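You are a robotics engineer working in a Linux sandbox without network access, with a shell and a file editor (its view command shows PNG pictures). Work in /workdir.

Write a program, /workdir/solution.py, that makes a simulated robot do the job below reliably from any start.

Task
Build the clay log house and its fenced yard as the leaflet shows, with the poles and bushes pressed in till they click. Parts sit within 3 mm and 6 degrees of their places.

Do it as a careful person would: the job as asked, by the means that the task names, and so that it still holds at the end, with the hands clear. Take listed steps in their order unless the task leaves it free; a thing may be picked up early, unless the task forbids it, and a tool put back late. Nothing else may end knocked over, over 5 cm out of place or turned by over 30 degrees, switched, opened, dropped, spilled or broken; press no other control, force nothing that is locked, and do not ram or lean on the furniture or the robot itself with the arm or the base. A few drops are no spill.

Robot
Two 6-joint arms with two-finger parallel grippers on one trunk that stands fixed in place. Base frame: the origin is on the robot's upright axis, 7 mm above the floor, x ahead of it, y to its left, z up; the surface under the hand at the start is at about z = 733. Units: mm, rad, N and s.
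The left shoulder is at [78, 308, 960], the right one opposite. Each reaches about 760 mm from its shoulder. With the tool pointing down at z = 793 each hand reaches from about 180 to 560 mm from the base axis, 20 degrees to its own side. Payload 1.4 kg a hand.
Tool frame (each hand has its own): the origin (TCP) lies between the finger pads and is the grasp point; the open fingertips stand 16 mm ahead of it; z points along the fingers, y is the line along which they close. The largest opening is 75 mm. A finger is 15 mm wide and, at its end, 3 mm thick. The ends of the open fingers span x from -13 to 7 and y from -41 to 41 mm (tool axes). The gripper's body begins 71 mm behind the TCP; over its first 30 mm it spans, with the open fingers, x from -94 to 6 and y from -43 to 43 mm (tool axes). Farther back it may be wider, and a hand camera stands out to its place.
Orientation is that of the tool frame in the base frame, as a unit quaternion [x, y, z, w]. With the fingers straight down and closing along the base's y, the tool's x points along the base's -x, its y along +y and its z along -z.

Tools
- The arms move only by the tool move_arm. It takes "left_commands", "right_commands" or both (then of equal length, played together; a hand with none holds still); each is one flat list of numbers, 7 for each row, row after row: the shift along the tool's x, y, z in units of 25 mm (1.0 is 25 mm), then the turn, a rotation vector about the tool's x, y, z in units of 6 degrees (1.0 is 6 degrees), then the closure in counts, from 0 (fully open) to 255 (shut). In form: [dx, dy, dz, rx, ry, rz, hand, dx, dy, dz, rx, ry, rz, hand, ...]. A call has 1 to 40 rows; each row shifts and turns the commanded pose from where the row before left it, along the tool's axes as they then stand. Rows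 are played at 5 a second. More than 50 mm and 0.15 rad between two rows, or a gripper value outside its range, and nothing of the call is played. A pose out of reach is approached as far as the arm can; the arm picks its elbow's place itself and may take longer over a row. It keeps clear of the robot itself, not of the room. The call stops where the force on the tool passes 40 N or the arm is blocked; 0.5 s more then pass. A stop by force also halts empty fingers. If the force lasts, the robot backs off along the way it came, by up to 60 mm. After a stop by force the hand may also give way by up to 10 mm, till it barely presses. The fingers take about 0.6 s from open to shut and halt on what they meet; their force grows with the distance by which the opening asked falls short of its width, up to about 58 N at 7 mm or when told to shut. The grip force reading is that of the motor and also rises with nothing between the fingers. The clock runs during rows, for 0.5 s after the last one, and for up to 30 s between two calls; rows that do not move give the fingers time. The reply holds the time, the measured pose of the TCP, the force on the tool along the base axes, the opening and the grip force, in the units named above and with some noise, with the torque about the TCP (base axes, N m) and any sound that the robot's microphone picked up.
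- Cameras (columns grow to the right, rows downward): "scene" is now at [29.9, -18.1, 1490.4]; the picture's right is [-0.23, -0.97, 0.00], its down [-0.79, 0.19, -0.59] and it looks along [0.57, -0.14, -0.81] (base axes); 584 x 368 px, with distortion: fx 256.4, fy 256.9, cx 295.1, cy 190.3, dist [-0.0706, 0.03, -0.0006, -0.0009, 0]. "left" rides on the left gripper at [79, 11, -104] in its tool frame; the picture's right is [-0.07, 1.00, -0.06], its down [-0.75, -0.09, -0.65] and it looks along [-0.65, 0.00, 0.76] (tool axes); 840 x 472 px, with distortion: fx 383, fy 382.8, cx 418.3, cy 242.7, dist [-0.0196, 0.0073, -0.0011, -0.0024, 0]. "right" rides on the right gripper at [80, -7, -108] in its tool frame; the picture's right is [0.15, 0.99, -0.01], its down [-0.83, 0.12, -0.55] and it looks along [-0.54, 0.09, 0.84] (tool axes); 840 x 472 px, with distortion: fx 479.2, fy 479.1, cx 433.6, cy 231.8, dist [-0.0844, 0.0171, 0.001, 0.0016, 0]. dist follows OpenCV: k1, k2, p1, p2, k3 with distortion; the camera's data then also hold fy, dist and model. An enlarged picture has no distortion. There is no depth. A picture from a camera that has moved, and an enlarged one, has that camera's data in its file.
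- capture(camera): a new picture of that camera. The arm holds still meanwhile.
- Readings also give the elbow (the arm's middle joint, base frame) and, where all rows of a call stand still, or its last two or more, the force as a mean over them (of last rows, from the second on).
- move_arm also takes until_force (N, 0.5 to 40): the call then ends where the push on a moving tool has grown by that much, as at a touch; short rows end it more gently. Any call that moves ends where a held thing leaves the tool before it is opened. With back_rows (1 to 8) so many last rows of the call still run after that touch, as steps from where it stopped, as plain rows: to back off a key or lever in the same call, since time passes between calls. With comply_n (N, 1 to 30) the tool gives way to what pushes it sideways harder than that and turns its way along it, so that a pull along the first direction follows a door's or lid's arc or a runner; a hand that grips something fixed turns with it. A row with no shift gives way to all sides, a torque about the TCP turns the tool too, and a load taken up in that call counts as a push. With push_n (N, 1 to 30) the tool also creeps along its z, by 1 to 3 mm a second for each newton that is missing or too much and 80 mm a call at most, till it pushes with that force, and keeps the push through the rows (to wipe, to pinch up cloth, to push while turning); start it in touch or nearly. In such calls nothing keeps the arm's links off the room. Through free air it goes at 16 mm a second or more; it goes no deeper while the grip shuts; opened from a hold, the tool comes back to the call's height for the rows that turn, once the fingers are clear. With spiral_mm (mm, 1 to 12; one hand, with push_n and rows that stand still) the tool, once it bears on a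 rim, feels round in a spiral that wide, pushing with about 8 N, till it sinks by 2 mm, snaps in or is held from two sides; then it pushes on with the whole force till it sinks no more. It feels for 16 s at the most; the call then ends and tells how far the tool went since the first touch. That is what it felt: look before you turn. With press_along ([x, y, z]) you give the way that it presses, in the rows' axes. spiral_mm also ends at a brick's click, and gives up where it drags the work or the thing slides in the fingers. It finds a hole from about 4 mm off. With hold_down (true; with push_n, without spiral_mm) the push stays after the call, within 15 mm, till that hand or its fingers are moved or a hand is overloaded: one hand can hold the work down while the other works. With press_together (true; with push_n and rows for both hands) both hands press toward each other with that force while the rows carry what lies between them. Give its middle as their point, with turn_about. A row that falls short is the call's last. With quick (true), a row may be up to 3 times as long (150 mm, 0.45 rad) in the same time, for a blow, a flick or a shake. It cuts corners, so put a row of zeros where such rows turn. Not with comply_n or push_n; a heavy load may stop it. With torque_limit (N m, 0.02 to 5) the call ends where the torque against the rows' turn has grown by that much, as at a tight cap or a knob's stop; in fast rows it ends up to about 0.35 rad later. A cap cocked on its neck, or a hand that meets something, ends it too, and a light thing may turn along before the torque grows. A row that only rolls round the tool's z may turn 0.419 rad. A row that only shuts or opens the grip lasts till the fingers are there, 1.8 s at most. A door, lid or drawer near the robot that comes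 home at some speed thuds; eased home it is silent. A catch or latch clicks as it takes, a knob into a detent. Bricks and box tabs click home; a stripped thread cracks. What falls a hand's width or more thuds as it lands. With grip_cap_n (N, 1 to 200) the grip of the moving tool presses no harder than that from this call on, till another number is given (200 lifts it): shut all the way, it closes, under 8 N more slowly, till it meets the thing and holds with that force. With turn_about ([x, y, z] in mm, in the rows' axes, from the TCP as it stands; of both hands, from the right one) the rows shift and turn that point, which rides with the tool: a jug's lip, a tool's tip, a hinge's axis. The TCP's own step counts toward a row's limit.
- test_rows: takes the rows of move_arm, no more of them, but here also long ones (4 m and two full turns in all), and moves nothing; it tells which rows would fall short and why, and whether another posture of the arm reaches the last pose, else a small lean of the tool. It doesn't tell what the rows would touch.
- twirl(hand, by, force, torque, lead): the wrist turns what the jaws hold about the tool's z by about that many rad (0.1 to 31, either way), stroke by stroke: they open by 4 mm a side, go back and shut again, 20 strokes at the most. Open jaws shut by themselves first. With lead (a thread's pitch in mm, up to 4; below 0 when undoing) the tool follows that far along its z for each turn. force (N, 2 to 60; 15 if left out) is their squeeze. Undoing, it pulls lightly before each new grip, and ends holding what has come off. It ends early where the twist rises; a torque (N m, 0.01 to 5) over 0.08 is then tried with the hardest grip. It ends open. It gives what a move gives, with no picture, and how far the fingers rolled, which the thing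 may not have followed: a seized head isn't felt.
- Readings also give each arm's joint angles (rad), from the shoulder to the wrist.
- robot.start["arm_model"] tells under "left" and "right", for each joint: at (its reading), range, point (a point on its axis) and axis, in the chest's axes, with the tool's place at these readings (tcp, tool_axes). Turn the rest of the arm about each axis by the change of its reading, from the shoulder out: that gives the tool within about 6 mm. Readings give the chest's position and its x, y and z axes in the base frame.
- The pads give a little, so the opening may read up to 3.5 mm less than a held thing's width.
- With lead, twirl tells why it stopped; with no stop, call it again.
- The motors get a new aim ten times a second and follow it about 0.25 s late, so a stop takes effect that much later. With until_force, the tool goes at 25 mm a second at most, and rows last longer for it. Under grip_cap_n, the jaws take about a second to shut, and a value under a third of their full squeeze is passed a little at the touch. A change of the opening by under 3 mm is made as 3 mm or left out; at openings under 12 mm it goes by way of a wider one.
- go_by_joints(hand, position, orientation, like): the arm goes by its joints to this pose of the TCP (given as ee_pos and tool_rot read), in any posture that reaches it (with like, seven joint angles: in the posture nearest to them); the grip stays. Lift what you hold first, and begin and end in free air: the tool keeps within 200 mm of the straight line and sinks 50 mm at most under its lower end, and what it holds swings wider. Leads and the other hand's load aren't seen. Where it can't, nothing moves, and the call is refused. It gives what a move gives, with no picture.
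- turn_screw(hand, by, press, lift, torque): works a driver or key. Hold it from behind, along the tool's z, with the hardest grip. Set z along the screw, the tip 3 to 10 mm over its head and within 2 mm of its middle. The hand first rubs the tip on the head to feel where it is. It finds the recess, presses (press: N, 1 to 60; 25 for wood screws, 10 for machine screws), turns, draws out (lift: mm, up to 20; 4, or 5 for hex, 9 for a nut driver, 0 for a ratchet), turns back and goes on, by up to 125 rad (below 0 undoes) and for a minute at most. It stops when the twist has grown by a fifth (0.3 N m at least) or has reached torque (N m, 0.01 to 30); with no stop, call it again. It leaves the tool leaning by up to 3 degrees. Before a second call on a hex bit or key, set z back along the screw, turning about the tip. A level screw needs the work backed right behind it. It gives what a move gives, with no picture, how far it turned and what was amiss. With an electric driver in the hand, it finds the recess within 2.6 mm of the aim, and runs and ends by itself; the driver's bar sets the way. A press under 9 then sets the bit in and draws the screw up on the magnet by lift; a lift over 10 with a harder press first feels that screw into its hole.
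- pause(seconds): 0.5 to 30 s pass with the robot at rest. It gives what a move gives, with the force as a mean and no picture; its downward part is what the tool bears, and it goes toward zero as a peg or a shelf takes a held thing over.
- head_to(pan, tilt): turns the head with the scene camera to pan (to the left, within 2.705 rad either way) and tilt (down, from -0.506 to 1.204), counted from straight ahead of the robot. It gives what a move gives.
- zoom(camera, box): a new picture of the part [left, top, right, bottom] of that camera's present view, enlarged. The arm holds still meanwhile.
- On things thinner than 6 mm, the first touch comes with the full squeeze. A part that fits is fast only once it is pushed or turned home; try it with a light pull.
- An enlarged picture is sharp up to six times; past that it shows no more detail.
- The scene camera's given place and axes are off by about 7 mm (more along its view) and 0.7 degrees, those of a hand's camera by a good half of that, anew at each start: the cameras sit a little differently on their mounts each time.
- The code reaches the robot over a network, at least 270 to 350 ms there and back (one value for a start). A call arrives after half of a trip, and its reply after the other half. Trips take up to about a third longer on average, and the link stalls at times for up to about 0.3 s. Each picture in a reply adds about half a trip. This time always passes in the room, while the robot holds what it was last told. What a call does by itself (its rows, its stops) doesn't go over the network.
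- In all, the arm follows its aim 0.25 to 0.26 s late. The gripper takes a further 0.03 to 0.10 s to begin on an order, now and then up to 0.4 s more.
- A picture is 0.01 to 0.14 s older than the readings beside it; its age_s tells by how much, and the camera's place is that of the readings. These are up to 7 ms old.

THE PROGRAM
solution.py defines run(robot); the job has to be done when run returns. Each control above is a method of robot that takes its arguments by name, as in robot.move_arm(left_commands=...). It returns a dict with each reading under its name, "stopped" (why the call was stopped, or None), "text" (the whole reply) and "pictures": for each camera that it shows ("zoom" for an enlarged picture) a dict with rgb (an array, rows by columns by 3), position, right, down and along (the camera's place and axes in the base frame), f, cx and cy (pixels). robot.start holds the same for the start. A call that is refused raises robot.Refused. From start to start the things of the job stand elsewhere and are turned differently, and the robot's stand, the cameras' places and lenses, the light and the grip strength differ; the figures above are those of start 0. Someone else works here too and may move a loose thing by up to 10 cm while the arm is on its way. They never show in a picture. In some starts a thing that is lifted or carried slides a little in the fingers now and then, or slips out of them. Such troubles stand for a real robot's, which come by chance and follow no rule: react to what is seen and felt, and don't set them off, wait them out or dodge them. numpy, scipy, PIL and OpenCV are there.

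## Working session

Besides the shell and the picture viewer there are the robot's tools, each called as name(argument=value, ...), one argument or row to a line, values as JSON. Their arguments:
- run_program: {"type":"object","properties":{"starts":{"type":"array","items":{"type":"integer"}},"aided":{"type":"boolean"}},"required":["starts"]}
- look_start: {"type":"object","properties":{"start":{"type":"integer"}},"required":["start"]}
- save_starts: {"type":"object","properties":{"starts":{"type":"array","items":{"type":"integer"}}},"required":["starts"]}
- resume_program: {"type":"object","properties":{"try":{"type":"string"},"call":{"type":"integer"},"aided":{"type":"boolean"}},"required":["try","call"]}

Start 0 reads:
time_s: 0.0
left_ee_pos: [288.2, 428.3, 1020.7]
left_tool_rot: [-0.004, 1.0, 0.011, -0.003]
left_wrist_force: [0.1, -0.6, 0.2]
left_torque: [-0.02, 0.0, -0.02]
left_grip_width: 75.0
left_gripper_force: 0.0
left_joint angles: [-0.429, 0.117, 0.0, 1.541, 1.48, 1.593, -0.421]
left_elbow: [106.1, 320.9, 1222.0]
right_ee_pos: [327.1, -221.0, 967.6]
right_tool_rot: [0.0, 1.0, 0.007, 0.004]
right_wrist_force: [0.2, 0.1, -0.1]
right_torque: [0.01, -0.03, -0.01]
right_grip_width: 75.0
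right_gripper_force: 0.1
right_joint angles: [0.243, 0.176, 0.0, 1.681, 1.274, 1.56, 0.243]
right_elbow: [123.8, -284.0, 1220.0]
chest position: [0.0, 0.0, 960.0]
chest axes: [[1.0, 0.0, 0.0], [0.0, 1.0, 0.0], [0.0, 0.0, 1.0]]
head pan, tilt: [-0.236, 0.941]
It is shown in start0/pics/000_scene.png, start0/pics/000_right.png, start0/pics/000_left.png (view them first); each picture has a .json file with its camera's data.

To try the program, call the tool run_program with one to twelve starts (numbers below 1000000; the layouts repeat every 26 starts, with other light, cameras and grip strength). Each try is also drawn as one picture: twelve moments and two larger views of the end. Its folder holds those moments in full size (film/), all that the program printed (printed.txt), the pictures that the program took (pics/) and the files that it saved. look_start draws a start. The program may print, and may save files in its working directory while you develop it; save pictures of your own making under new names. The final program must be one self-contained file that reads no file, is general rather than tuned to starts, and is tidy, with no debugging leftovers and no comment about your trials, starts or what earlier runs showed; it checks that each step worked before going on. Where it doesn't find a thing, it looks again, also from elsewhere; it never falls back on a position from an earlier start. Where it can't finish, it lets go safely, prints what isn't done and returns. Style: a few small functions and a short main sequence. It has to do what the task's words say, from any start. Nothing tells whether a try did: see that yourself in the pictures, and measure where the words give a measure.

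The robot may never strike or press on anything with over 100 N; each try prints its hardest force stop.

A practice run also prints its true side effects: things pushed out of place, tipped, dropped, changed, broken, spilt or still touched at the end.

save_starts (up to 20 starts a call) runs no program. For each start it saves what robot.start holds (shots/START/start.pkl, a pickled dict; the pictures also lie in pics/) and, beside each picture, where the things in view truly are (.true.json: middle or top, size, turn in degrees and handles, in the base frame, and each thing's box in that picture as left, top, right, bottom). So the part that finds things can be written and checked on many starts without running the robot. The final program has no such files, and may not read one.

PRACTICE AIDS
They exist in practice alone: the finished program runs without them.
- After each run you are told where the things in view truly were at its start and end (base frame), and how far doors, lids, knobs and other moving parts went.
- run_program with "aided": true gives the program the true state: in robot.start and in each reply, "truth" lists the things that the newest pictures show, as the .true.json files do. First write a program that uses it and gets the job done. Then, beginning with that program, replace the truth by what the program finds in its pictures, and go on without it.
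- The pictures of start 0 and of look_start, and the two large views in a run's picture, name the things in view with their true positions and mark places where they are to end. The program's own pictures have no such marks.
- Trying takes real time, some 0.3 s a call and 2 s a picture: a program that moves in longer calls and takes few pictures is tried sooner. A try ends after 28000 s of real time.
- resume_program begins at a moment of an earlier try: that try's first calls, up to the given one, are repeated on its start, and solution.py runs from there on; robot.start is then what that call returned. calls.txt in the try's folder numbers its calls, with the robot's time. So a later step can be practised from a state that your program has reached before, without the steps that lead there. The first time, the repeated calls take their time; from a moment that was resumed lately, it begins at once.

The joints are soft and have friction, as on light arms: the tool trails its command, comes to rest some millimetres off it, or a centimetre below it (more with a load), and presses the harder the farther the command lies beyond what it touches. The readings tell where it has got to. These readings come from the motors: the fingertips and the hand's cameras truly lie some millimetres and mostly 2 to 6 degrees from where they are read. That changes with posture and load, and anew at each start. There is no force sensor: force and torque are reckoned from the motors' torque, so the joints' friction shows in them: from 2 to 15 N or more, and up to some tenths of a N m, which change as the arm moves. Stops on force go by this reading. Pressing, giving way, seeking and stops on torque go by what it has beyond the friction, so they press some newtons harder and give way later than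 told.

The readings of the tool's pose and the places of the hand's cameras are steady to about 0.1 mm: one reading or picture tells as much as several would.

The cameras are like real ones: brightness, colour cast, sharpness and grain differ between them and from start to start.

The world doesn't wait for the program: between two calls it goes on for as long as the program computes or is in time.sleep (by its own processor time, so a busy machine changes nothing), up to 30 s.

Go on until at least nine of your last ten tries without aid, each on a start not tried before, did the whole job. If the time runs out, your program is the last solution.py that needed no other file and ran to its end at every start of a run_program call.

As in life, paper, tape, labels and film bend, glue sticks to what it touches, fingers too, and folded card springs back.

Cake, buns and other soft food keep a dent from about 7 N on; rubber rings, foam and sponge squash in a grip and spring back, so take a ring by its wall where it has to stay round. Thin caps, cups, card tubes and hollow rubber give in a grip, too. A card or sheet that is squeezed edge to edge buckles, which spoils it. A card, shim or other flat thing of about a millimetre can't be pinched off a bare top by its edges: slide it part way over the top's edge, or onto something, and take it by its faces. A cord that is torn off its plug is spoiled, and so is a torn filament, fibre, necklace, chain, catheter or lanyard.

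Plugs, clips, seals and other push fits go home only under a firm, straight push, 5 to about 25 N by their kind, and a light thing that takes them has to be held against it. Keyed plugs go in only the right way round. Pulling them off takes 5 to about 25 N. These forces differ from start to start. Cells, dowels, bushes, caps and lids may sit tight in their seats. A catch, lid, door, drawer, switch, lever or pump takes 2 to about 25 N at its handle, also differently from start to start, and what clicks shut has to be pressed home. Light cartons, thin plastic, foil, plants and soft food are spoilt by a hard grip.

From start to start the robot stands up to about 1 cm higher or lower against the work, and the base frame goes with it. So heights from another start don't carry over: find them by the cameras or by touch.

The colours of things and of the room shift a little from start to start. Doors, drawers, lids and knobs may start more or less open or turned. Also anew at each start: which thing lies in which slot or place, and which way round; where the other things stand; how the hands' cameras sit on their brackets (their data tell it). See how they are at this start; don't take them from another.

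```bash
cd /workdir; ls -laR . | head -50; cat start0/pics/*.json; nproc; free -g; python3 -c "import cv2, scipy, numpy; print(cv2.__version__, scipy.__version__, numpy.__version__)"
```

```text
.:
total 16
drwxr-xr-x  4 agent agent 4096 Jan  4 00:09 .
drwxr-xr-x 22 root  root  4096 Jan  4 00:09 ..
drwxr-xr-x  2 agent agent 4096 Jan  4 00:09 pics
drwxr-xr-x  3 agent agent 4096 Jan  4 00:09 start0

./pics:
total 8
drwxr-xr-x 2 agent agent 4096 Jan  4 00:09 .
drwxr-xr-x 4 agent agent 4096 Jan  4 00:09 ..

./start0:
total 12
drwxr-xr-x 3 agent agent 4096 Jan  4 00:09 .
drwxr-xr-x 4 agent agent 4096 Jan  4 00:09 ..
drwxr-xr-x 2 agent agent 4096 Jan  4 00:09 pics

./start0/pics:
total 1308
drwxr-xr-x 2 agent agent   4096 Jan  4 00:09 .
drwxr-xr-x 3 agent agent   4096 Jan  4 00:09 ..
-rw-r--r-- 1 agent agent    275 Jan  1  1970 000_left.json
-rw-r--r-- 1 agent agent 533984 Jan  1  1970 000_left.png
-rw-r--r-- 1 agent agent    273 Jan  1  1970 000_right.json
-rw-r--r-- 1 agent agent 481471 Jan  1  1970 000_right.png
-rw-r--r-- 1 agent agent    274 Jan  1  1970 000_scene.json
-rw-r--r-- 1 agent agent 298252 Jan  1  1970 000_scene.png
{"position": [209.1, 435.7, 1125.3], "right": [0.0644, 0.9943, 0.0844], "down": [0.7588, -0.1037, 0.643], "along": [0.6481, 0.0225, -0.7612], "f": 383.0, "cx": 418.3, "cy": 242.7, "fy": 382.8, "dist": [-0.0196, 0.0073, -0.0011, -0.0024, 0], "model": "radial", "age_s": 0.114}{"position": [245.6, -229.0, 1075.2], "right": [-0.1481, 0.9888, 0.0168], "down": [0.8226, 0.1137, 0.5572], "along": [0.549, 0.0963, -0.8303], "f": 479.2, "cx": 433.6, "cy": 231.8, "fy": 479.1, "dist": [-0.0844, 0.0171, 0.001, 0.0016, 0], "model": "radial", "age_s": 0.114}{"position": [29.9, -18.1, 1490.4], "right": [-0.2328, -0.9725, 0.0], "down": [-0.7861, 0.1882, -0.5888], "along":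 [0.5726, -0.1371, -0.8083], "f": 256.4, "cx": 295.1, "cy": 190.3, "fy": 256.9, "dist": [-0.0706, 0.03, -0.0006, -0.0009, 0], "model": "radial", "age_s": 0.091}2
               total        used        free      shared  buff/cache   available
Mem:               3           0           3           0           0           3
Swap:              0           0           0
4.12.0 1.16.1 2.3.5
```

View /workdir/start0/pics/000_scene.png

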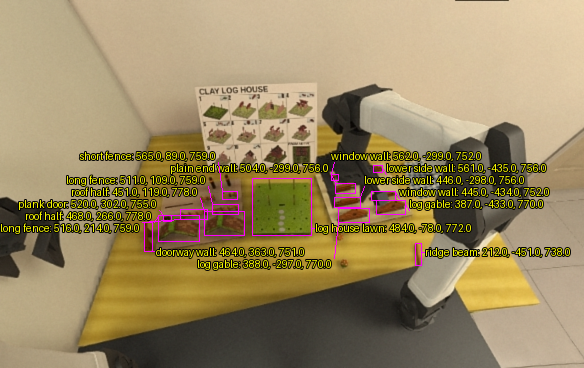

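View /workdir/start0/pics/000_right.png

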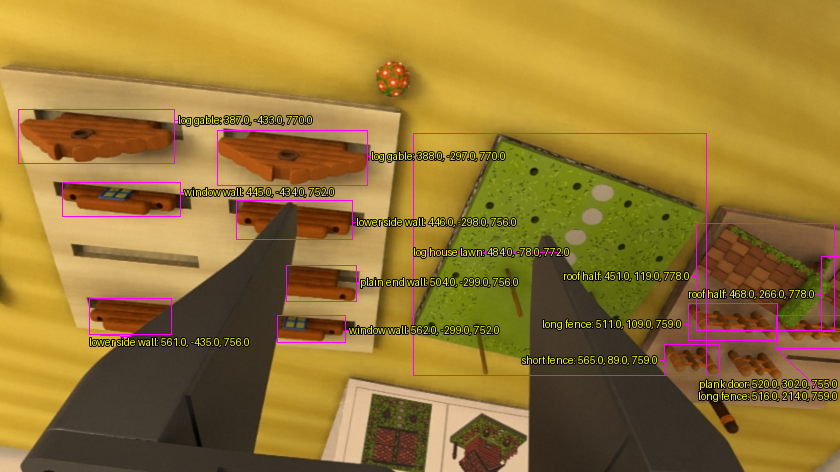

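View /workdir/start0/pics/000_left.png

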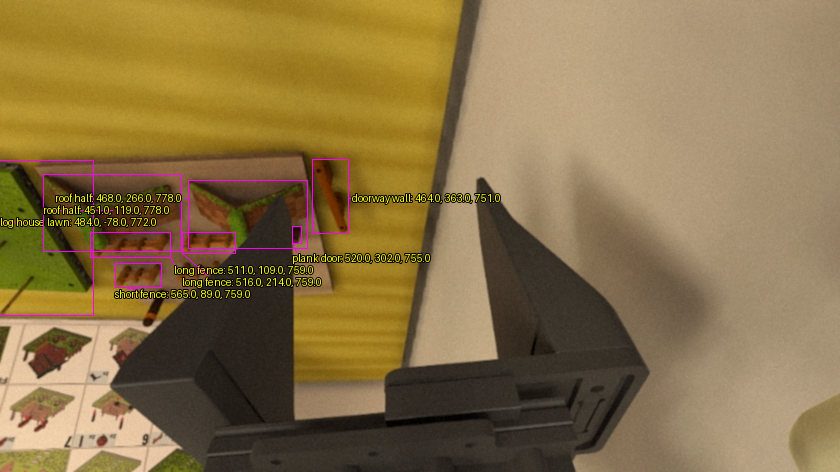

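save_starts(
  starts=[0,1,2,3,4,5,6,7,8,9,10,11,12,13,14,15,16,17,18,19],
)

```text
shots/0: start.pkl, pics/000_scene.true.json, pics/000_right.true.json, pics/000_left.true.json
shots/1: start.pkl, pics/000_scene.true.json, pics/000_right.true.json, pics/000_left.true.json
shots/2: start.pkl, pics/000_scene.true.json, pics/000_right.true.json, pics/000_left.true.json
shots/3: start.pkl, pics/000_scene.true.json, pics/000_right.true.json, pics/000_left.true.json
shots/4: start.pkl, pics/000_scene.true.json, pics/000_right.true.json, pics/000_left.true.json
shots/5: start.pkl, pics/000_scene.true.json, pics/000_right.true.json, pics/000_left.true.json
shots/6: start.pkl, pics/000_scene.true.json, pics/000_right.true.json, pics/000_left.true.json
shots/7: start.pkl, pics/000_scene.true.json, pics/000_right.true.json, pics/000_left.true.json
shots/8: start.pkl, pics/000_scene.true.json, pics/000_right.true.json, pics/000_left.true.json
shots/9: start.pkl, pics/000_scene.true.json, pics/000_right.true.json, pics/000_left.true.json
shots/10: start.pkl, pics/000_scene.true.json, pics/000_right.true.json, pics/000_left.true.json
shots/11: start.pkl, pics/000_scene.true.json, pics/000_right.true.json, pics/000_left.true.json
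shots/12: start.pkl, pics/000_scene.true.json, pics/000_right.true.json, pics/000_left.true.json
shots/13: start.pkl, pics/000_scene.true.json, pics/000_right.true.json, pics/000_left.true.json
shots/14: start.pkl, pics/000_scene.true.json, pics/000_right.true.json, pics/000_left.true.json
shots/15: start.pkl, pics/000_scene.true.json, pics/000_right.true.json, pics/000_left.true.json
shots/16: start.pkl, pics/000_scene.true.json, pics/000_right.true.json, pics/000_left.true.json
shots/17: start.pkl, pics/000_scene.true.json, pics/000_right.true.json, pics/000_left.true.json
shots/18: start.pkl, pics/000_scene.true.json, pics/000_right.true.json, pics/000_left.true.json
shots/19: start.pkl, pics/000_scene.true.json, pics/000_right.true.json, pics/000_left.true.json
```

look_start(
  start=1,
)

```text
time_s: 0.0
left_ee_pos: [314.5, 109.8, 980.1]
left_tool_rot: [0.002, 1.0, -0.008, 0.003]
left_wrist_force: [-0.8, -0.2, -0.1]
left_torque: [-0.01, 0.0, -0.02]
left_grip_width: 75.1
left_gripper_force: 0.0
left_joint angles: [0.564, 0.304, 0.0, 1.473, 1.353, 1.56, 0.559]
left_elbow: [143.8, 247.1, 1212.0]
right_ee_pos: [245.3, -479.8, 977.6]
right_tool_rot: [0.002, 1.0, -0.004, -0.007]
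right_wrist_force: [0.2, 0.1, 0.1]
right_torque: [-0.02, 0.0, 0.01]
right_grip_width: 75.1
right_gripper_force: 0.0
right_joint angles: [-0.658, 0.079, 0.0, 1.756, 1.312, 1.585, -0.653]
right_elbow: [92.1, -324.9, 1223.1]
chest position: [0.2, 0.1, 960.0]
chest axes: [[1.0, 0.0003, 0.0], [-0.0003, 1.0, 0.0], [0.0, 0.0, 1.0]]
head pan, tilt: [0.105, 0.944]
pictures: runs/002_start1/pics/000_scene.png, runs/002_start1/pics/000_right.png, runs/002_start1/pics/000_left.png
```

```bash
cd /workdir; ls shots/0 shots/0/pics; cat shots/0/pics/000_scene.true.json; echo; python3 -c "
import pickle
d=pickle.load(open('shots/0/start.pkl','rb'))
for k,v in d.items():
    if k=='pictures':
        for c,p in v.items(): print(c,{a:(b if a!='rgb' else b.shape) for a,b in p.items()})
    else: print(k,':',v)
"
```

```text
shots/0:
pics
start.pkl

shots/0/pics:
000_left.json
000_left.png
000_left.true.json
000_right.json
000_right.png
000_right.true.json
000_scene.json
000_scene.png
000_scene.true.json
{"time_s": 0.0, "things": [{"name": "log house lawn", "centre": [484.0, -78.0, 772.0], "size": [190.0, 200.0, 78.0], "yaw": -102.0, "tilt": 0, "foot_top_z": [733.0, 811.0], "box": [252, 178, 311, 235]}, {"name": "lower side wall", "centre": [561.0, -435.0, 756.0], "size": [86.0, 11.0, 36.0], "yaw": -91.0, "tilt": 0, "foot_top_z": [738.0, 774.0], "box": [373, 165, 382, 172]}, {"name": "lower side wall", "centre": [446.0, -298.0, 756.0], "size": [86.0, 11.0, 36.0], "yaw": -91.0, "tilt": 0, "foot_top_z": [738.0, 774.0], "box": [334, 197, 360, 207]}, {"name": "doorway wall", "centre": [464.0, 363.0, 751.0], "size": [104.0, 11.0, 36.0], "yaw": 7.0, "tilt": 0, "foot_top_z": [733.0, 769.0], "box": [144, 222, 152, 251]}, {"name": "plain end wall", "centre": [504.0, -299.0, 756.0], "size": [104.0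, 11.0, 36.0], "yaw": -91.0, "tilt": 0, "foot_top_z": [738.0, 774.0], "box": [335, 183, 355, 193]}, {"name": "window wall", "centre": [445.0, -434.0, 752.0], "size": [86.0, 11.0, 27.0], "yaw": -91.0, "tilt": 0, "foot_top_z": [738.0, 765.0], "box": [371, 191, 395, 200]}, {"name": "window wall", "centre": [562.0, -299.0, 752.0], "size": [86.0, 11.0, 27.0], "yaw": -91.0, "tilt": 0, "foot_top_z": [738.0, 765.0], "box": [331, 174, 338, 180]}, {"name": "log gable", "centre": [387.0, -433.0, 770.0], "size": [104.0, 11.0, 63.0], "yaw": -89.0, "tilt": 0, "foot_top_z": [738.0, 802.0], "box": [376, 200, 405, 214]}, {"name": "log gable", "centre": [388.0, -297.0, 770.0], "size": [104.0, 11.0, 63.0], "yaw": 89.0, "tilt": 0, "foot_top_z": [738.0, 802.0], "box": [338, 208, 369, 222]}, {"name": "plank door", "centre": [520.0, 302.0, 755.0], "size": [20.0, 6.0, 34.0], "yaw": -93.0, "tilt": 0, "foot_top_z": [738.0, 772.0], "box": [163, 215, 171, 221]}, {"name": "ridge beam", "centre": [212.0, -451.0, 738.0], "size": [95.0, 10.0, 10.0], "yaw": -20.0, "tilt": 0, "foot_top_z": [733.0, 743.0], "box": [415, 243, 421, 265]}, {"name": "roof half", "centre": [451.0, 119.0, 778.0], "size": [126.0, 50.0, 63.0], "yaw": -102.0, "tilt": 0, "foot_top_z": [746.0, 810.0], "box": [204, 211, 244, 235]}, {"name": "roof half", "centre": [468.0, 266.0, 778.0], "size": [126.0, 50.0, 63.0], "yaw": -97.0, "tilt": 0, "foot_top_z": [746.0, 810.0], "box": [158, 215, 199, 241]}, {"name": "long fence", "centre": [511.0, 109.0, 759.0], "size": [82.0, 10.0, 39.0], "yaw": -93.0, "tilt": 0, "foot_top_z": [739.0, 778.0], "box": [212, 204, 238, 214]}, {"name": "long fence", "centre": [516.0, 214.0, 759.0], "size": [82.0, 10.0, 39.0], "yaw": -93.0, "tilt": 0, "foot_top_z": [739.0, 778.0], "box": [180, 209, 207, 219]}, {"name":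 "short fence", "centre": [565.0, 89.0, 759.0], "size": [48.0, 10.0, 39.0], "yaw": -93.0, "tilt": 0, "foot_top_z": [739.0, 778.0], "box": [222, 191, 237, 199]}]}
stopped : None
text : time_s: 0.0
left_ee_pos: [288.2, 428.3, 1020.7]
left_tool_rot: [-0.004, 1.0, 0.011, -0.003]
left_wrist_force: [0.1, -0.6, 0.2]
left_torque: [-0.02, 0.0, -0.02]
left_grip_width: 75.0
left_gripper_force: 0.0
left_joint angles: [-0.429, 0.117, 0.0, 1.541, 1.48, 1.593, -0.421]
left_elbow: [106.1, 320.9, 1222.0]
right_ee_pos: [327.1, -221.0, 967.6]
right_tool_rot: [0.0, 1.0, 0.007, 0.004]
right_wrist_force: [0.2, 0.1, -0.1]
right_torque: [0.01, -0.03, -0.01]
right_grip_width: 75.0
right_gripper_force: 0.1
right_joint angles: [0.243, 0.176, 0.0, 1.681, 1.274, 1.56, 0.243]
right_elbow: [123.8, -284.0, 1220.0]
chest position: [0.0, 0.0, 960.0]
chest axes: [[1.0, 0.0, 0.0], [0.0, 1.0, 0.0], [0.0, 0.0, 1.0]]
head pan, tilt: [-0.236, 0.941]
time_s : 0.0
left_ee_pos : [288.2, 428.3, 1020.7]
left_tool_rot : [-0.004, 1.0, 0.011, -0.003]
left_wrist_force : [0.1, -0.6, 0.2]
left_torque : [-0.02, 0.0, -0.02]
left_grip_width : 75.0
left_gripper_force : 0.0
left_joint angles : [-0.429, 0.117, 0.0, 1.541, 1.48, 1.593, -0.421]
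left_elbow : [106.1, 320.9, 1222.0]
right_ee_pos : [327.1, -221.0, 967.6]
right_tool_rot : [0.0, 1.0, 0.007, 0.004]
right_wrist_force : [0.2, 0.1, -0.1]
right_torque : [0.01, -0.03, -0.01]
right_grip_width : 75.0
right_gripper_force : 0.1
right_joint angles : [0.243, 0.176, 0.0, 1.681, 1.274, 1.56, 0.243]
right_elbow : [123.8, -284.0, 1220.0]
chest position : [0.0, 0.0, 960.0]
chest axes : [[1.0, 0.0, 0.0], [0.0, 1.0, 0.0], [0.0, 0.0, 1.0]]
head pan, tilt : [-0.236, 0.941]
scene {'position': array([  29.9,  -18.1, 1490.4]), 'right': array([-0.2328, -0.9725,  0.    ]), 'down': array([-0.7861,  0.1882, -0.5888]), 'along': array([ 0.5726, -0.1371, -0.8083]), 'f': 256.4, 'cx': 295.1, 'cy': 190.3, 'fy': 256.9, 'dist': array([-0.0706,  0.03  , -0.0006, -0.0009,  0.    ]), 'model': 'radial', 'age_s': 0.091, 'rgb': (368, 584, 3)}
right {'position': array([ 245.6, -229. , 1075.2]), 'right': array([-0.1481,  0.9888,  0.0168]), 'down': array([0.8226, 0.1137, 0.5572]), 'along': array([ 0.549 ,  0.0963, -0.8303]), 'f': 479.2, 'cx': 433.6, 'cy': 231.8, 'fy': 479.1, 'dist': array([-0.0844,  0.0171,  0.001 ,  0.0016,  0.    ]), 'model': 'radial', 'age_s': 0.114, 'rgb': (472, 840, 3)}
left {'position': array([ 209.1,  435.7, 1125.3]), 'right': array([0.0644, 0.9943, 0.0844]), 'down': array([ 0.7588, -0.1037,  0.643 ]), 'along': array([ 0.6481,  0.0225, -0.7612]), 'f': 383.0, 'cx': 418.3, 'cy': 242.7, 'fy': 382.8, 'dist': array([-0.0196,  0.0073, -0.0011, -0.0024,  0.    ]), 'model': 'radial', 'age_s': 0.114, 'rgb': (472, 840, 3)}
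arm_model : {'left': {'at': [-0.42865, 0.11659, 0.0, 1.54095, 1.47952, 1.59418, -0.42132], 'range': [[-2.58309, 3.01942], [-1.53589, 2.05949], [0.0, 0.0], [0.03491, 3.05433], [-1.53589, 1.53589], [0.03491, 3.10669], [-2.05949, 2.05949]], 'point': [[60.0, 300.0, -40.9], [78.2, 308.3, 0.0], [78.2, 308.3, 0.0], [106.1, 321.1, 262.2], [332.8, 424.7, 300.8], [369.1, 441.3, 227.0], [332.9, 425.7, 191.5]], 'axis': [[0.0, 0.0, -1.0], [-0.4157, 0.9095, 0.0], [0.0, 0.0, 0.0], [-0.4157, 0.9095, 0.0], [-0.4157, 0.9095, 0.0], [0.9095, 0.4157, 0.0045], [0.0056, -0.0232, 0.9997]], 'slides': [False, False, False, False, False, False, False], 'tcp': [288.2, 428.4, 60.8], 'tool_axes': [[-1.0, -0.0076, 0.0054], [-0.0074, 0.9997, 0.0232], [-0.0056, 0.0232, -0.9997]]}, 'right': {'at': [0.24278, 0.17663, 0.0, 1.68023, 1.27374, 1.55945, 0.2433], 'range': [[-2.58309, 3.01942], [-1.53589, 2.05949], [0.0, 0.0], [0.03491, 3.05433], [-1.53589, 1.53589], [0.03491, 3.10669], [-2.05949, 2.05949]], 'point': [[60.0, -300.0, -40.9], [79.4, -295.2, 0.0], [79.4, -295.2, 0.0], [124.5, -284.0, 259.9], [369.0, -223.5, 248.3], [408.2, -213.8, 174.7], [370.1, -222.8, 139.0]], 'axis': [[0.0, 0.0, 1.0], [-0.2403, 0.9707, 0.0], [0.0, 0.0, 0.0], [-0.2403, 0.9707, 0.0], [-0.2403, 0.9707, 0.0], [-0.9706, -0.2403, -0.0108], [0.0077, 0.0136, -0.9999]], 'slides': [False, False, False, False, False, False, False], 'tcp': [327.1, -221.0, 7.7], 'tool_axes': [[-1.0, 0.0005, -0.0077], [0.0004, 0.9999, 0.0136], [0.0077, 0.0136, -0.9999]]}}
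```

View /workdir/runs/002_start1/pics/000_scene.png

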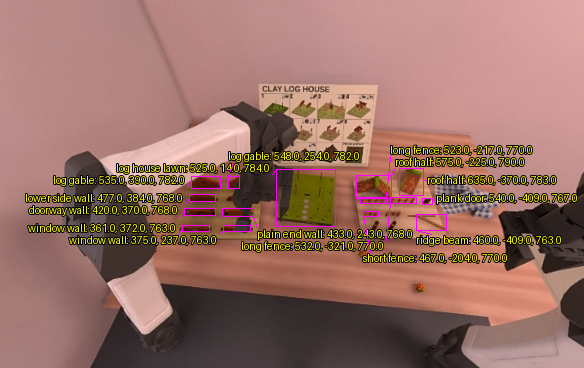

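View /workdir/runs/002_start1/pics/000_left.png

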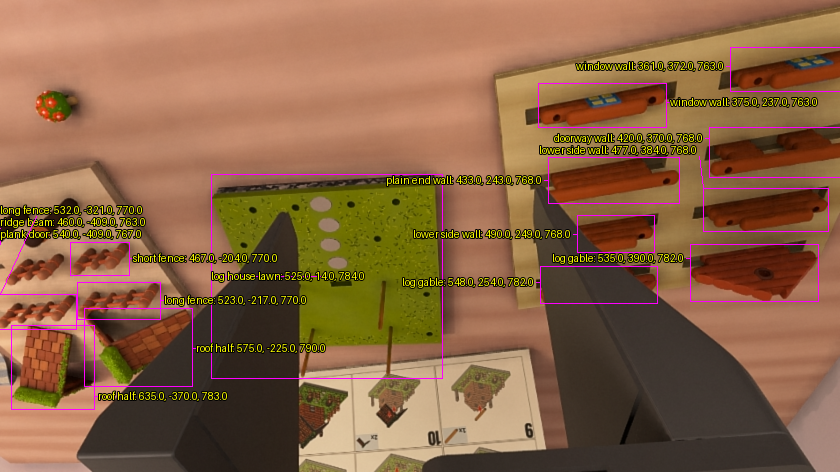

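```bash
cd /workdir; cat > solution.py <<'EOF'
import numpy as np, json
def run(robot):
    for t in robot.start.get("truth", []): print(t)
    r = robot.zoom(camera="scene", box=[250,78,386,172])
    print(r["text"]); print({k:(v if k!='rgb' else v.shape) for k,v in r["pictures"]["zoom"].items()})
    print(r.keys())
    for box in ([255,80,320,122],[315,80,380,122],[255,115,320,157],[315,115,380,157],[255,135,320,177],[315,135,380,177],[265,160,345,230],[345,160,455,240],[175,165,275,245]):
        r=robot.zoom(camera="scene", box=box)
        print(r["text"])
        for t in r.get("truth", []): print(t)
EOF
```

```text
(no output)
```

run_program(
  starts=[1],
  aided=true,
)

```text
start 1: the program ran to its end; ended at 5 s after 10 calls; force stops 0; side effects: none; picture: runs/003_start1/film.png
truly, at the start (base frame, mm): log house lawn middle [525.0, 14.0, 784.0], turned -92.0 degrees; lower side wall middle [490.0, 249.0, 768.0], turned -84.0 degrees; lower side wall middle [477.0, 384.0, 768.0], turned -84.0 degrees; doorway wall middle [420.0, 370.0, 768.0], turned 95.0 degrees; plain end wall middle [433.0, 243.0, 768.0], turned 96.0 degrees; window wall middle [375.0, 237.0, 763.0], turned -84.0 degrees; window wall middle [361.0, 372.0, 763.0], turned 96.0 degrees; log gable middle [535.0, 390.0, 782.0], turned 96.0 degrees; log gable middle [548.0, 254.0, 782.0], turned 96.0 degrees; plank door middle [540.0, -409.0, 767.0], turned 95.0 degrees; ridge beam middle [460.0, -409.0, 763.0], turned -118.0 degrees; roof half middle [575.0, -225.0, 790.0], turned 86.0 degrees; roof half middle [635.0, -370.0, 783.0], turned 157.0 degrees; long fence middle [523.0, -217.0, 770.0], turned 95.0 degrees; long fence middle [532.0, -321.0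, 770.0], turned 95.0 degrees; short fence middle [467.0, -204.0, 770.0], turned 95.0 degrees
truly, at the end (base frame, mm): log house lawn middle [525.0, 14.0, 784.0], turned -92.0 degrees; lower side wall middle [490.0, 249.0, 768.0], turned -84.0 degrees; lower side wall middle [477.0, 384.0, 768.0], turned -84.0 degrees; doorway wall middle [420.0, 370.0, 768.0], turned 95.0 degrees; plain end wall middle [433.0, 243.0, 768.0], turned 96.0 degrees; window wall middle [375.0, 237.0, 763.0], turned -84.0 degrees; window wall middle [361.0, 372.0, 763.0], turned 96.0 degrees; log gable middle [535.0, 390.0, 782.0], turned 96.0 degrees; log gable middle [548.0, 254.0, 782.0], turned 96.0 degrees; plank door middle [540.0, -409.0, 767.0], turned 95.0 degrees; ridge beam middle [460.0, -409.0, 763.0], turned -118.0 degrees; roof half middle [575.0, -225.0, 790.0], turned 86.0 degrees; roof half middle [635.0, -370.0, 783.0], turned 157.0 degrees; long fence middle [523.0, -217.0, 770.0], turned 95.0 degrees; long fence middle [532.0, -321.0, 770.0], turned 95.0 degrees; short fence middle [467.0, -204.0, 770.0], turned 95.0 degrees
0.0, 39.0], 'yaw': 95.0, 'tilt': 0, 'foot_top_z': [751.0, 790.0]}
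{'name': 'short fence', 'centre': [467.0, -204.0, 770.0], 'size': [48.0, 10.0, 39.0], 'yaw': 95.0, 'tilt': 0, 'foot_top_z': [751.0, 790.0]}
4.62 times; it has an f, cx and cy of its own
{'name': 'log house lawn', 'centre': [525.0, 14.0, 784.0], 'size': [190.0, 200.0, 78.0], 'yaw': -92.0, 'tilt': 0, 'foot_top_z': [745.0, 823.0]}
{'name': 'lower side wall', 'centre': [490.0, 249.0, 768.0], 'size': [86.0, 11.0, 36.0], 'yaw': -84.0, 'tilt': 0, 'foot_top_z': [750.0, 786.0]}
{'name': 'lower side wall', 'centre': [477.0, 384.0, 768.0], 'size': [86.0, 11.0, 36.0], 'yaw': -84.0, 'tilt': 0, 'foot_top_z': [750.0, 786.0]}
{'name': 'doorway wall', 'centre': [420.0, 370.0, 768.0], 'size': [104.0, 11.0, 36.0], 'yaw': 95.0, 'tilt': 0, 'foot_top_z': [750.0, 786.0]}
{'name': 'plain end wall', 'centre': [433.0, 243.0, 768.0], 'size': [104.0, 11.0, 36.0], 'yaw': 96.0, 'tilt': 0, 'foot_top_z': [750.0, 786.0]}
{'name': 'window wall', 'centre': [375.0, 237.0, 763.0], 'size': [86.0, 11.0, 27.0], 'yaw': -84.0, 'tilt': 0, 'foot_top_z': [750.0, 777.0]}
{'name': 'window wall', 'centre': [361.0, 372.0, 763.0], 'size': [86.0, 11.0, 27.0], 'yaw': 96.0, 'tilt': 0, 'foot_top_z': [750.0, 777.0]}
{'name': 'log gable', 'centre': [535.0, 390.0, 782.0], 'size': [104.0, 11.0, 63.0], 'yaw': 96.0, 'tilt': 0, 'foot_top_z': [750.0, 813.0]}
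{'name': 'log gable', 'centre': [548.0, 254.0, 782.0], 'size': [104.0, 11.0, 63.0], 'yaw': 96.0, 'tilt': 0, 'foot_top_z': [750.0, 813.0]}
{'name': 'plank door', 'centre': [540.0, -409.0, 767.0], 'size': [20.0, 6.0, 34.0], 'yaw': 95.0, 'tilt': 0, 'foot_top_z': [750.0, 784.0]}
{'name': 'ridge beam', 'centre': [460.0, -409.0, 763.0], 'size': [95.0, 10.0, 10.0], 'yaw': -118.0, 'tilt': 15, 'foot_top_z': [757.0, 769.0]}
{'name': 'roof half', 'centre': [575.0, -225.0, 790.0], 'size': [126.0, 50.0, 63.0], 'yaw': 86.0, 'tilt': 0, 'foot_top_z': [758.0, 821.0]}
{'name': 'roof half', 'centre': [635.0, -370.0, 783.0], 'size': [126.0, 50.0, 63.0], 'yaw': 157.0, 'tilt': 6, 'foot_top_z': [745.0, 821.0]}
{'name': 'long fence', 'centre': [523.0, -217.0, 770.0], 'size': [82.0, 10.0, 39.0], 'yaw': 95.0, 'tilt': 0, 'foot_top_z': [751.0, 790.0]}
{'name': 'long fence', 'centre': [532.0, -321.0, 770.0], 'size': [82.0, 10.0, 39.0], 'yaw': 95.0, 'tilt': 0, 'foot_top_z': [751.0, 790.0]}
{'name': 'short fence', 'centre': [467.0, -204.0, 770.0], 'size': [48.0, 10.0, 39.0], 'yaw': 95.0, 'tilt': 0, 'foot_top_z': [751.0, 790.0]}
```

```bash
cd /workdir; ls -R runs/003_start1; grep -v "^{'name" runs/003_start1/printed.txt; cat runs/003_start1/calls.txt
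```

```text
runs/003_start1:
calls.txt
film
film.png
pics
printed.txt
solution.py

runs/003_start1/film:
00_0s.png
01_0s.png
02_0s.png
03_0s.png
04_0s.png
05_0s.png
06_5s.png
07_5s.png
08_5s.png
09_5s.png
10_5s.png
11_5s.png

runs/003_start1/pics:
000_left.json
000_left.png
000_right.json
000_right.png
000_scene.json
000_scene.png
001_zoom.json
001_zoom.png
002_zoom.json
002_zoom.png
003_zoom.json
003_zoom.png
004_zoom.json
004_zoom.png
005_zoom.json
005_zoom.png
006_zoom.json
006_zoom.png
007_zoom.json
007_zoom.png
008_zoom.json
008_zoom.png
009_zoom.json
009_zoom.png
010_zoom.json
010_zoom.png
3.93 times; it has an f, cx and cy of its own
{'position': array([  31.4,    8.1, 1490.1]), 'right': array([ 0.1038, -0.9946,  0.    ]), 'down': array([-0.8057, -0.0841, -0.5864]), 'along': array([ 0.5832,  0.0609, -0.8101]), 'f': 966.8, 'cx': 214.0, 'cy': 436.9, 'age_s': 0.045, 'rgb': (372, 584, 3)}
dict_keys(['stopped', 'text', '3.93 times; it has an f, cx and cy of its own', 'truth', 'pictures'])
8.75 times; it has an f, cx and cy of its own
8.73 times; it has an f, cx and cy of its own
8.82 times; it has an f, cx and cy of its own
8.80 times; it has an f, cx and cy of its own
8.84 times; it has an f, cx and cy of its own
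8.82 times; it has an f, cx and cy of its own
5.31 times; it has an f, cx and cy of its own
4.62 times; it has an f, cx and cy of its own
4.62 times; it has an f, cx and cy of its own
1 0.2 s zoom
2 0.7 s zoom
3 1.2 s zoom
4 1.7 s zoom
5 2.2 s zoom
6 2.7 s zoom
7 3.2 s zoom
8 3.7 s zoom
9 4.2 s zoom
10 4.7 s zoom
```

View /workdir/runs/003_start1/film.png

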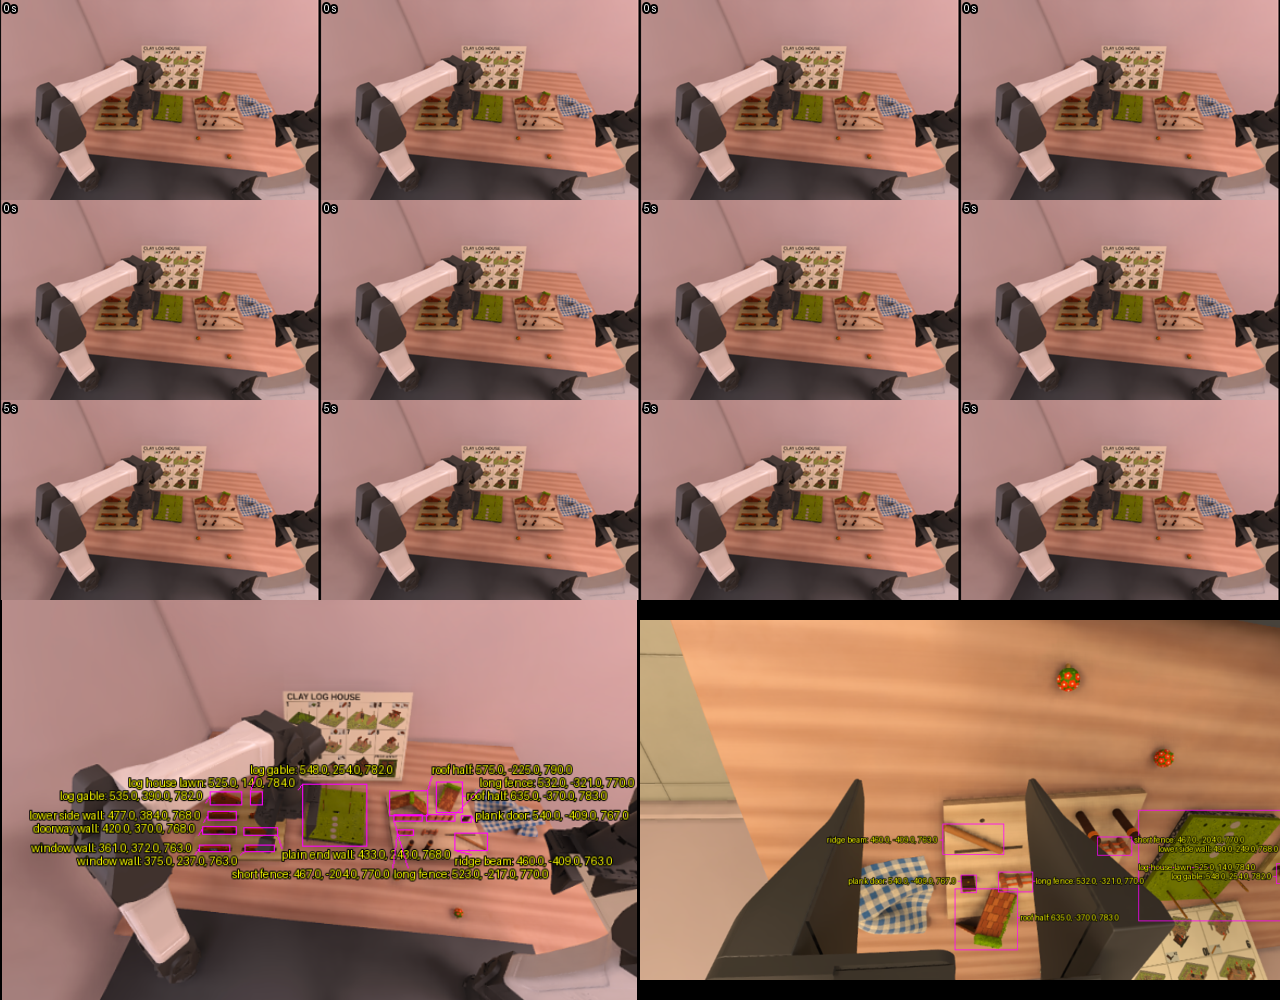

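```bash
cd /workdir; mkdir -p tools v; cat > tools/mont.py <<'EOF'
import sys, cv2, numpy as np
def mont(ims, cols, scale=1.0):
    h=max(i.shape[0] for i in ims); w=max(i.shape[1] for i in ims)
    rows=(len(ims)+cols-1)//cols
    M=np.zeros((rows*h,cols*w,3),np.uint8)
    for k,i in enumerate(ims):
        M[(k//cols)*h:(k//cols)*h+i.shape[0],(k%cols)*w:(k%cols)*w+i.shape[1]]=i
    if scale!=1: M=cv2.resize(M,None,fx=scale,fy=scale,interpolation=cv2.INTER_AREA if scale<1 else cv2.INTER_CUBIC)
    return M
if __name__=="__main__":
    out,cols,scale=sys.argv[1],int(sys.argv[2]),float(sys.argv[3])
    cv2.imwrite(out,mont([cv2.imread(f) for f in sys.argv[4:]],cols,scale))
EOF
python3 tools/mont.py v/a.png 2 1 runs/003_start1/pics/{001,008,009,010}_zoom.png
```

```text
(no output)
```

View /workdir/v/a.png

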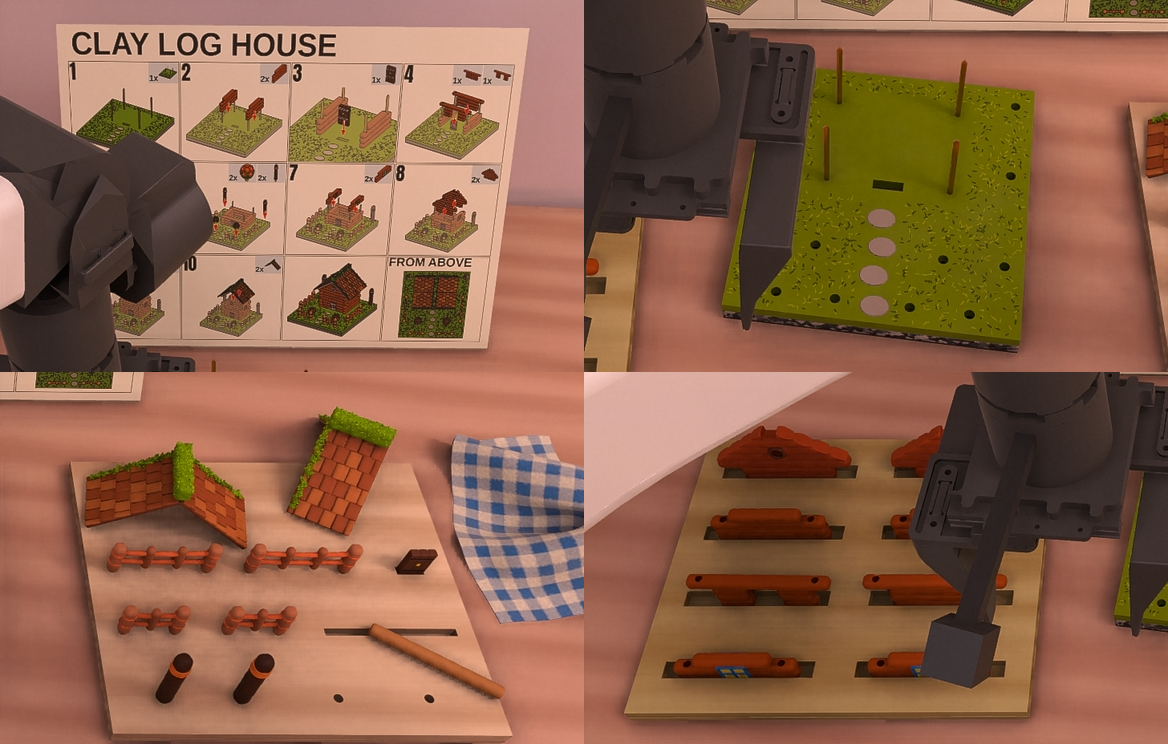

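```bash
cd /workdir; python3 - <<'EOF'
import pickle, cv2, sys
sys.path.insert(0,'tools')
from mont import mont
ims=[]
for s in range(20):
    d=pickle.load(open(f'shots/{s}/start.pkl','rb'))
    im=d['pictures']['scene']['rgb'][:,:,::-1].copy()
    cv2.putText(im,str(s),(5,20),0,0.7,(0,0,255),2)
    ims.append(im)
    print(s,d['left_ee_pos'],d['right_ee_pos'],d['head pan, tilt'],d['chest position'],[(c,p['rgb'].shape,p['f']) for c,p in d['pictures'].items()])
cv2.imwrite('v/a.png',mont(ims[:9],3))
cv2.imwrite('v/b.png',mont(ims[9:],3))
EOF
```

```text
0 [288.2, 428.3, 1020.7] [327.1, -221.0, 967.6] [-0.236, 0.941] [0.0, 0.0, 960.0] [('scene', (368, 584, 3), 256.4), ('right', (472, 840, 3), 479.2), ('left', (472, 840, 3), 383.0)]
1 [314.5, 109.8, 980.1] [245.3, -479.8, 977.6] [0.105, 0.944] [0.2, 0.1, 960.0] [('scene', (368, 584, 3), 246.1), ('right', (472, 840, 3), 429.1), ('left', (472, 840, 3), 454.3)]
2 [263.5, 458.2, 971.4] [260.3, -469.9, 970.9] [0.024, 0.93] [0.0, -0.1, 959.9] [('scene', (368, 584, 3), 292.6), ('right', (472, 840, 3), 431.5), ('left', (472, 840, 3), 462.2)]
3 [324.1, 228.2, 983.2] [280.7, -430.0, 982.0] [0.066, 0.929] [-0.1, -0.2, 960.0] [('scene', (368, 584, 3), 277.2), ('right', (472, 840, 3), 456.0), ('left', (472, 840, 3), 495.5)]
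4 [201.9, 519.2, 971.2] [300.2, -394.9, 967.5] [0.29, 1.114] [-0.0, 0.0, 959.9] [('scene', (368, 584, 3), 299.3), ('right', (472, 840, 3), 475.9), ('left', (472, 840, 3), 468.2)]
5 [288.8, 417.8, 977.9] [313.2, -241.1, 1030.6] [-0.099, 0.988] [-0.1, -0.0, 960.0] [('scene', (368, 584, 3), 318.6), ('right', (472, 840, 3), 403.4), ('left', (472, 840, 3), 454.8)]
6 [262.1, 462.1, 1025.0] [266.6, -461.9, 1019.2] [0.047, 1.169] [0.1, 0.0, 960.1] [('scene', (368, 584, 3), 253.0), ('right', (472, 840, 3), 445.4), ('left', (472, 840, 3), 405.4)]
7 [303.0, 390.3, 981.9] [272.0, -286.5, 982.6] [-0.241, 1.077] [0.0, 0.2, 960.0] [('scene', (368, 584, 3), 273.9), ('right', (472, 840, 3), 441.5), ('left', (472, 840, 3), 492.9)]
8 [284.3, 429.9, 966.8] [315.4, -236.6, 1030.5] [-0.175, 1.061] [-0.1, 0.2, 959.9] [('scene', (368, 584, 3), 254.1), ('right', (472, 840, 3), 487.5), ('left', (472, 840, 3), 458.9)]
9 [279.8, 433.2, 969.6] [340.6, -199.8, 973.3] [-0.002, 1.096] [0.3, -0.2, 960.0] [('scene', (368, 584, 3), 313.7), ('right', (472, 840, 3), 403.8), ('left', (472, 840, 3), 429.5)]
10 [299.8, 392.7, 978.7] [204.4, -519.0, 978.9] [-0.045, 1.005] [-0.1, -0.1, 959.9] [('scene', (368, 584, 3), 244.5), ('right', (472, 840, 3), 397.5), ('left', (472, 840, 3), 459.6)]
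11 [287.0, 272.9, 998.6] [304.7, -385.3, 970.2] [0.286, 1.108] [0.1, -0.1, 960.0] [('scene', (368, 584, 3), 291.5), ('right', (472, 840, 3), 436.9), ('left', (472, 840, 3), 389.2)]
12 [266.5, 451.8, 972.5] [257.0, -471.2, 972.3] [0.127, 0.92] [-0.0, -0.2, 960.1] [('scene', (368, 584, 3), 326.9), ('right', (472, 840, 3), 491.8), ('left', (472, 840, 3), 410.8)]
13 [297.7, 401.2, 971.4] [342.9, -263.3, 972.5] [-0.279, 0.923] [-0.1, -0.0, 960.1] [('scene', (368, 584, 3), 318.1), ('right', (472, 840, 3), 425.4), ('left', (472, 840, 3), 457.7)]
14 [281.1, 430.9, 964.3] [237.6, -491.8, 965.4] [-0.145, 0.997] [0.0, 0.0, 960.1] [('scene', (368, 584, 3), 262.8), ('right', (472, 840, 3), 406.0), ('left', (472, 840, 3), 425.6)]
15 [314.3, 121.7, 966.2] [265.7, -459.6, 963.7] [0.134, 0.976] [0.1, -0.0, 960.1] [('scene', (368, 584, 3), 228.8), ('right', (472, 840, 3), 452.6), ('left', (472, 840, 3), 410.5)]
16 [251.2, 474.5, 975.0] [272.1, -449.0, 975.3] [0.161, 1.021] [0.1, -0.1, 960.0] [('scene', (368, 584, 3), 305.4), ('right', (472, 840, 3), 503.2), ('left', (472, 840, 3), 476.2)]
17 [269.7, 452.1, 963.0] [253.7, -476.8, 963.2] [-0.03, 1.162] [-0.0, -0.1, 959.9] [('scene', (368, 584, 3), 280.8), ('right', (472, 840, 3), 476.8), ('left', (472, 840, 3), 447.2)]
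18 [275.1, 445.6, 979.4] [246.8, -479.1, 979.9] [0.054, 1.023] [-0.1, 0.2, 960.0] [('scene', (368, 584, 3), 237.1), ('right', (472, 840, 3), 446.5), ('left', (472, 840, 3), 456.3)]
19 [304.1, 142.5, 966.8] [262.6, -461.0, 965.6] [0.255, 1.199] [-0.1, 0.0, 960.2] [('scene', (368, 584, 3), 268.8), ('right', (472, 840, 3), 464.4), ('left', (472, 840, 3), 443.4)]
```

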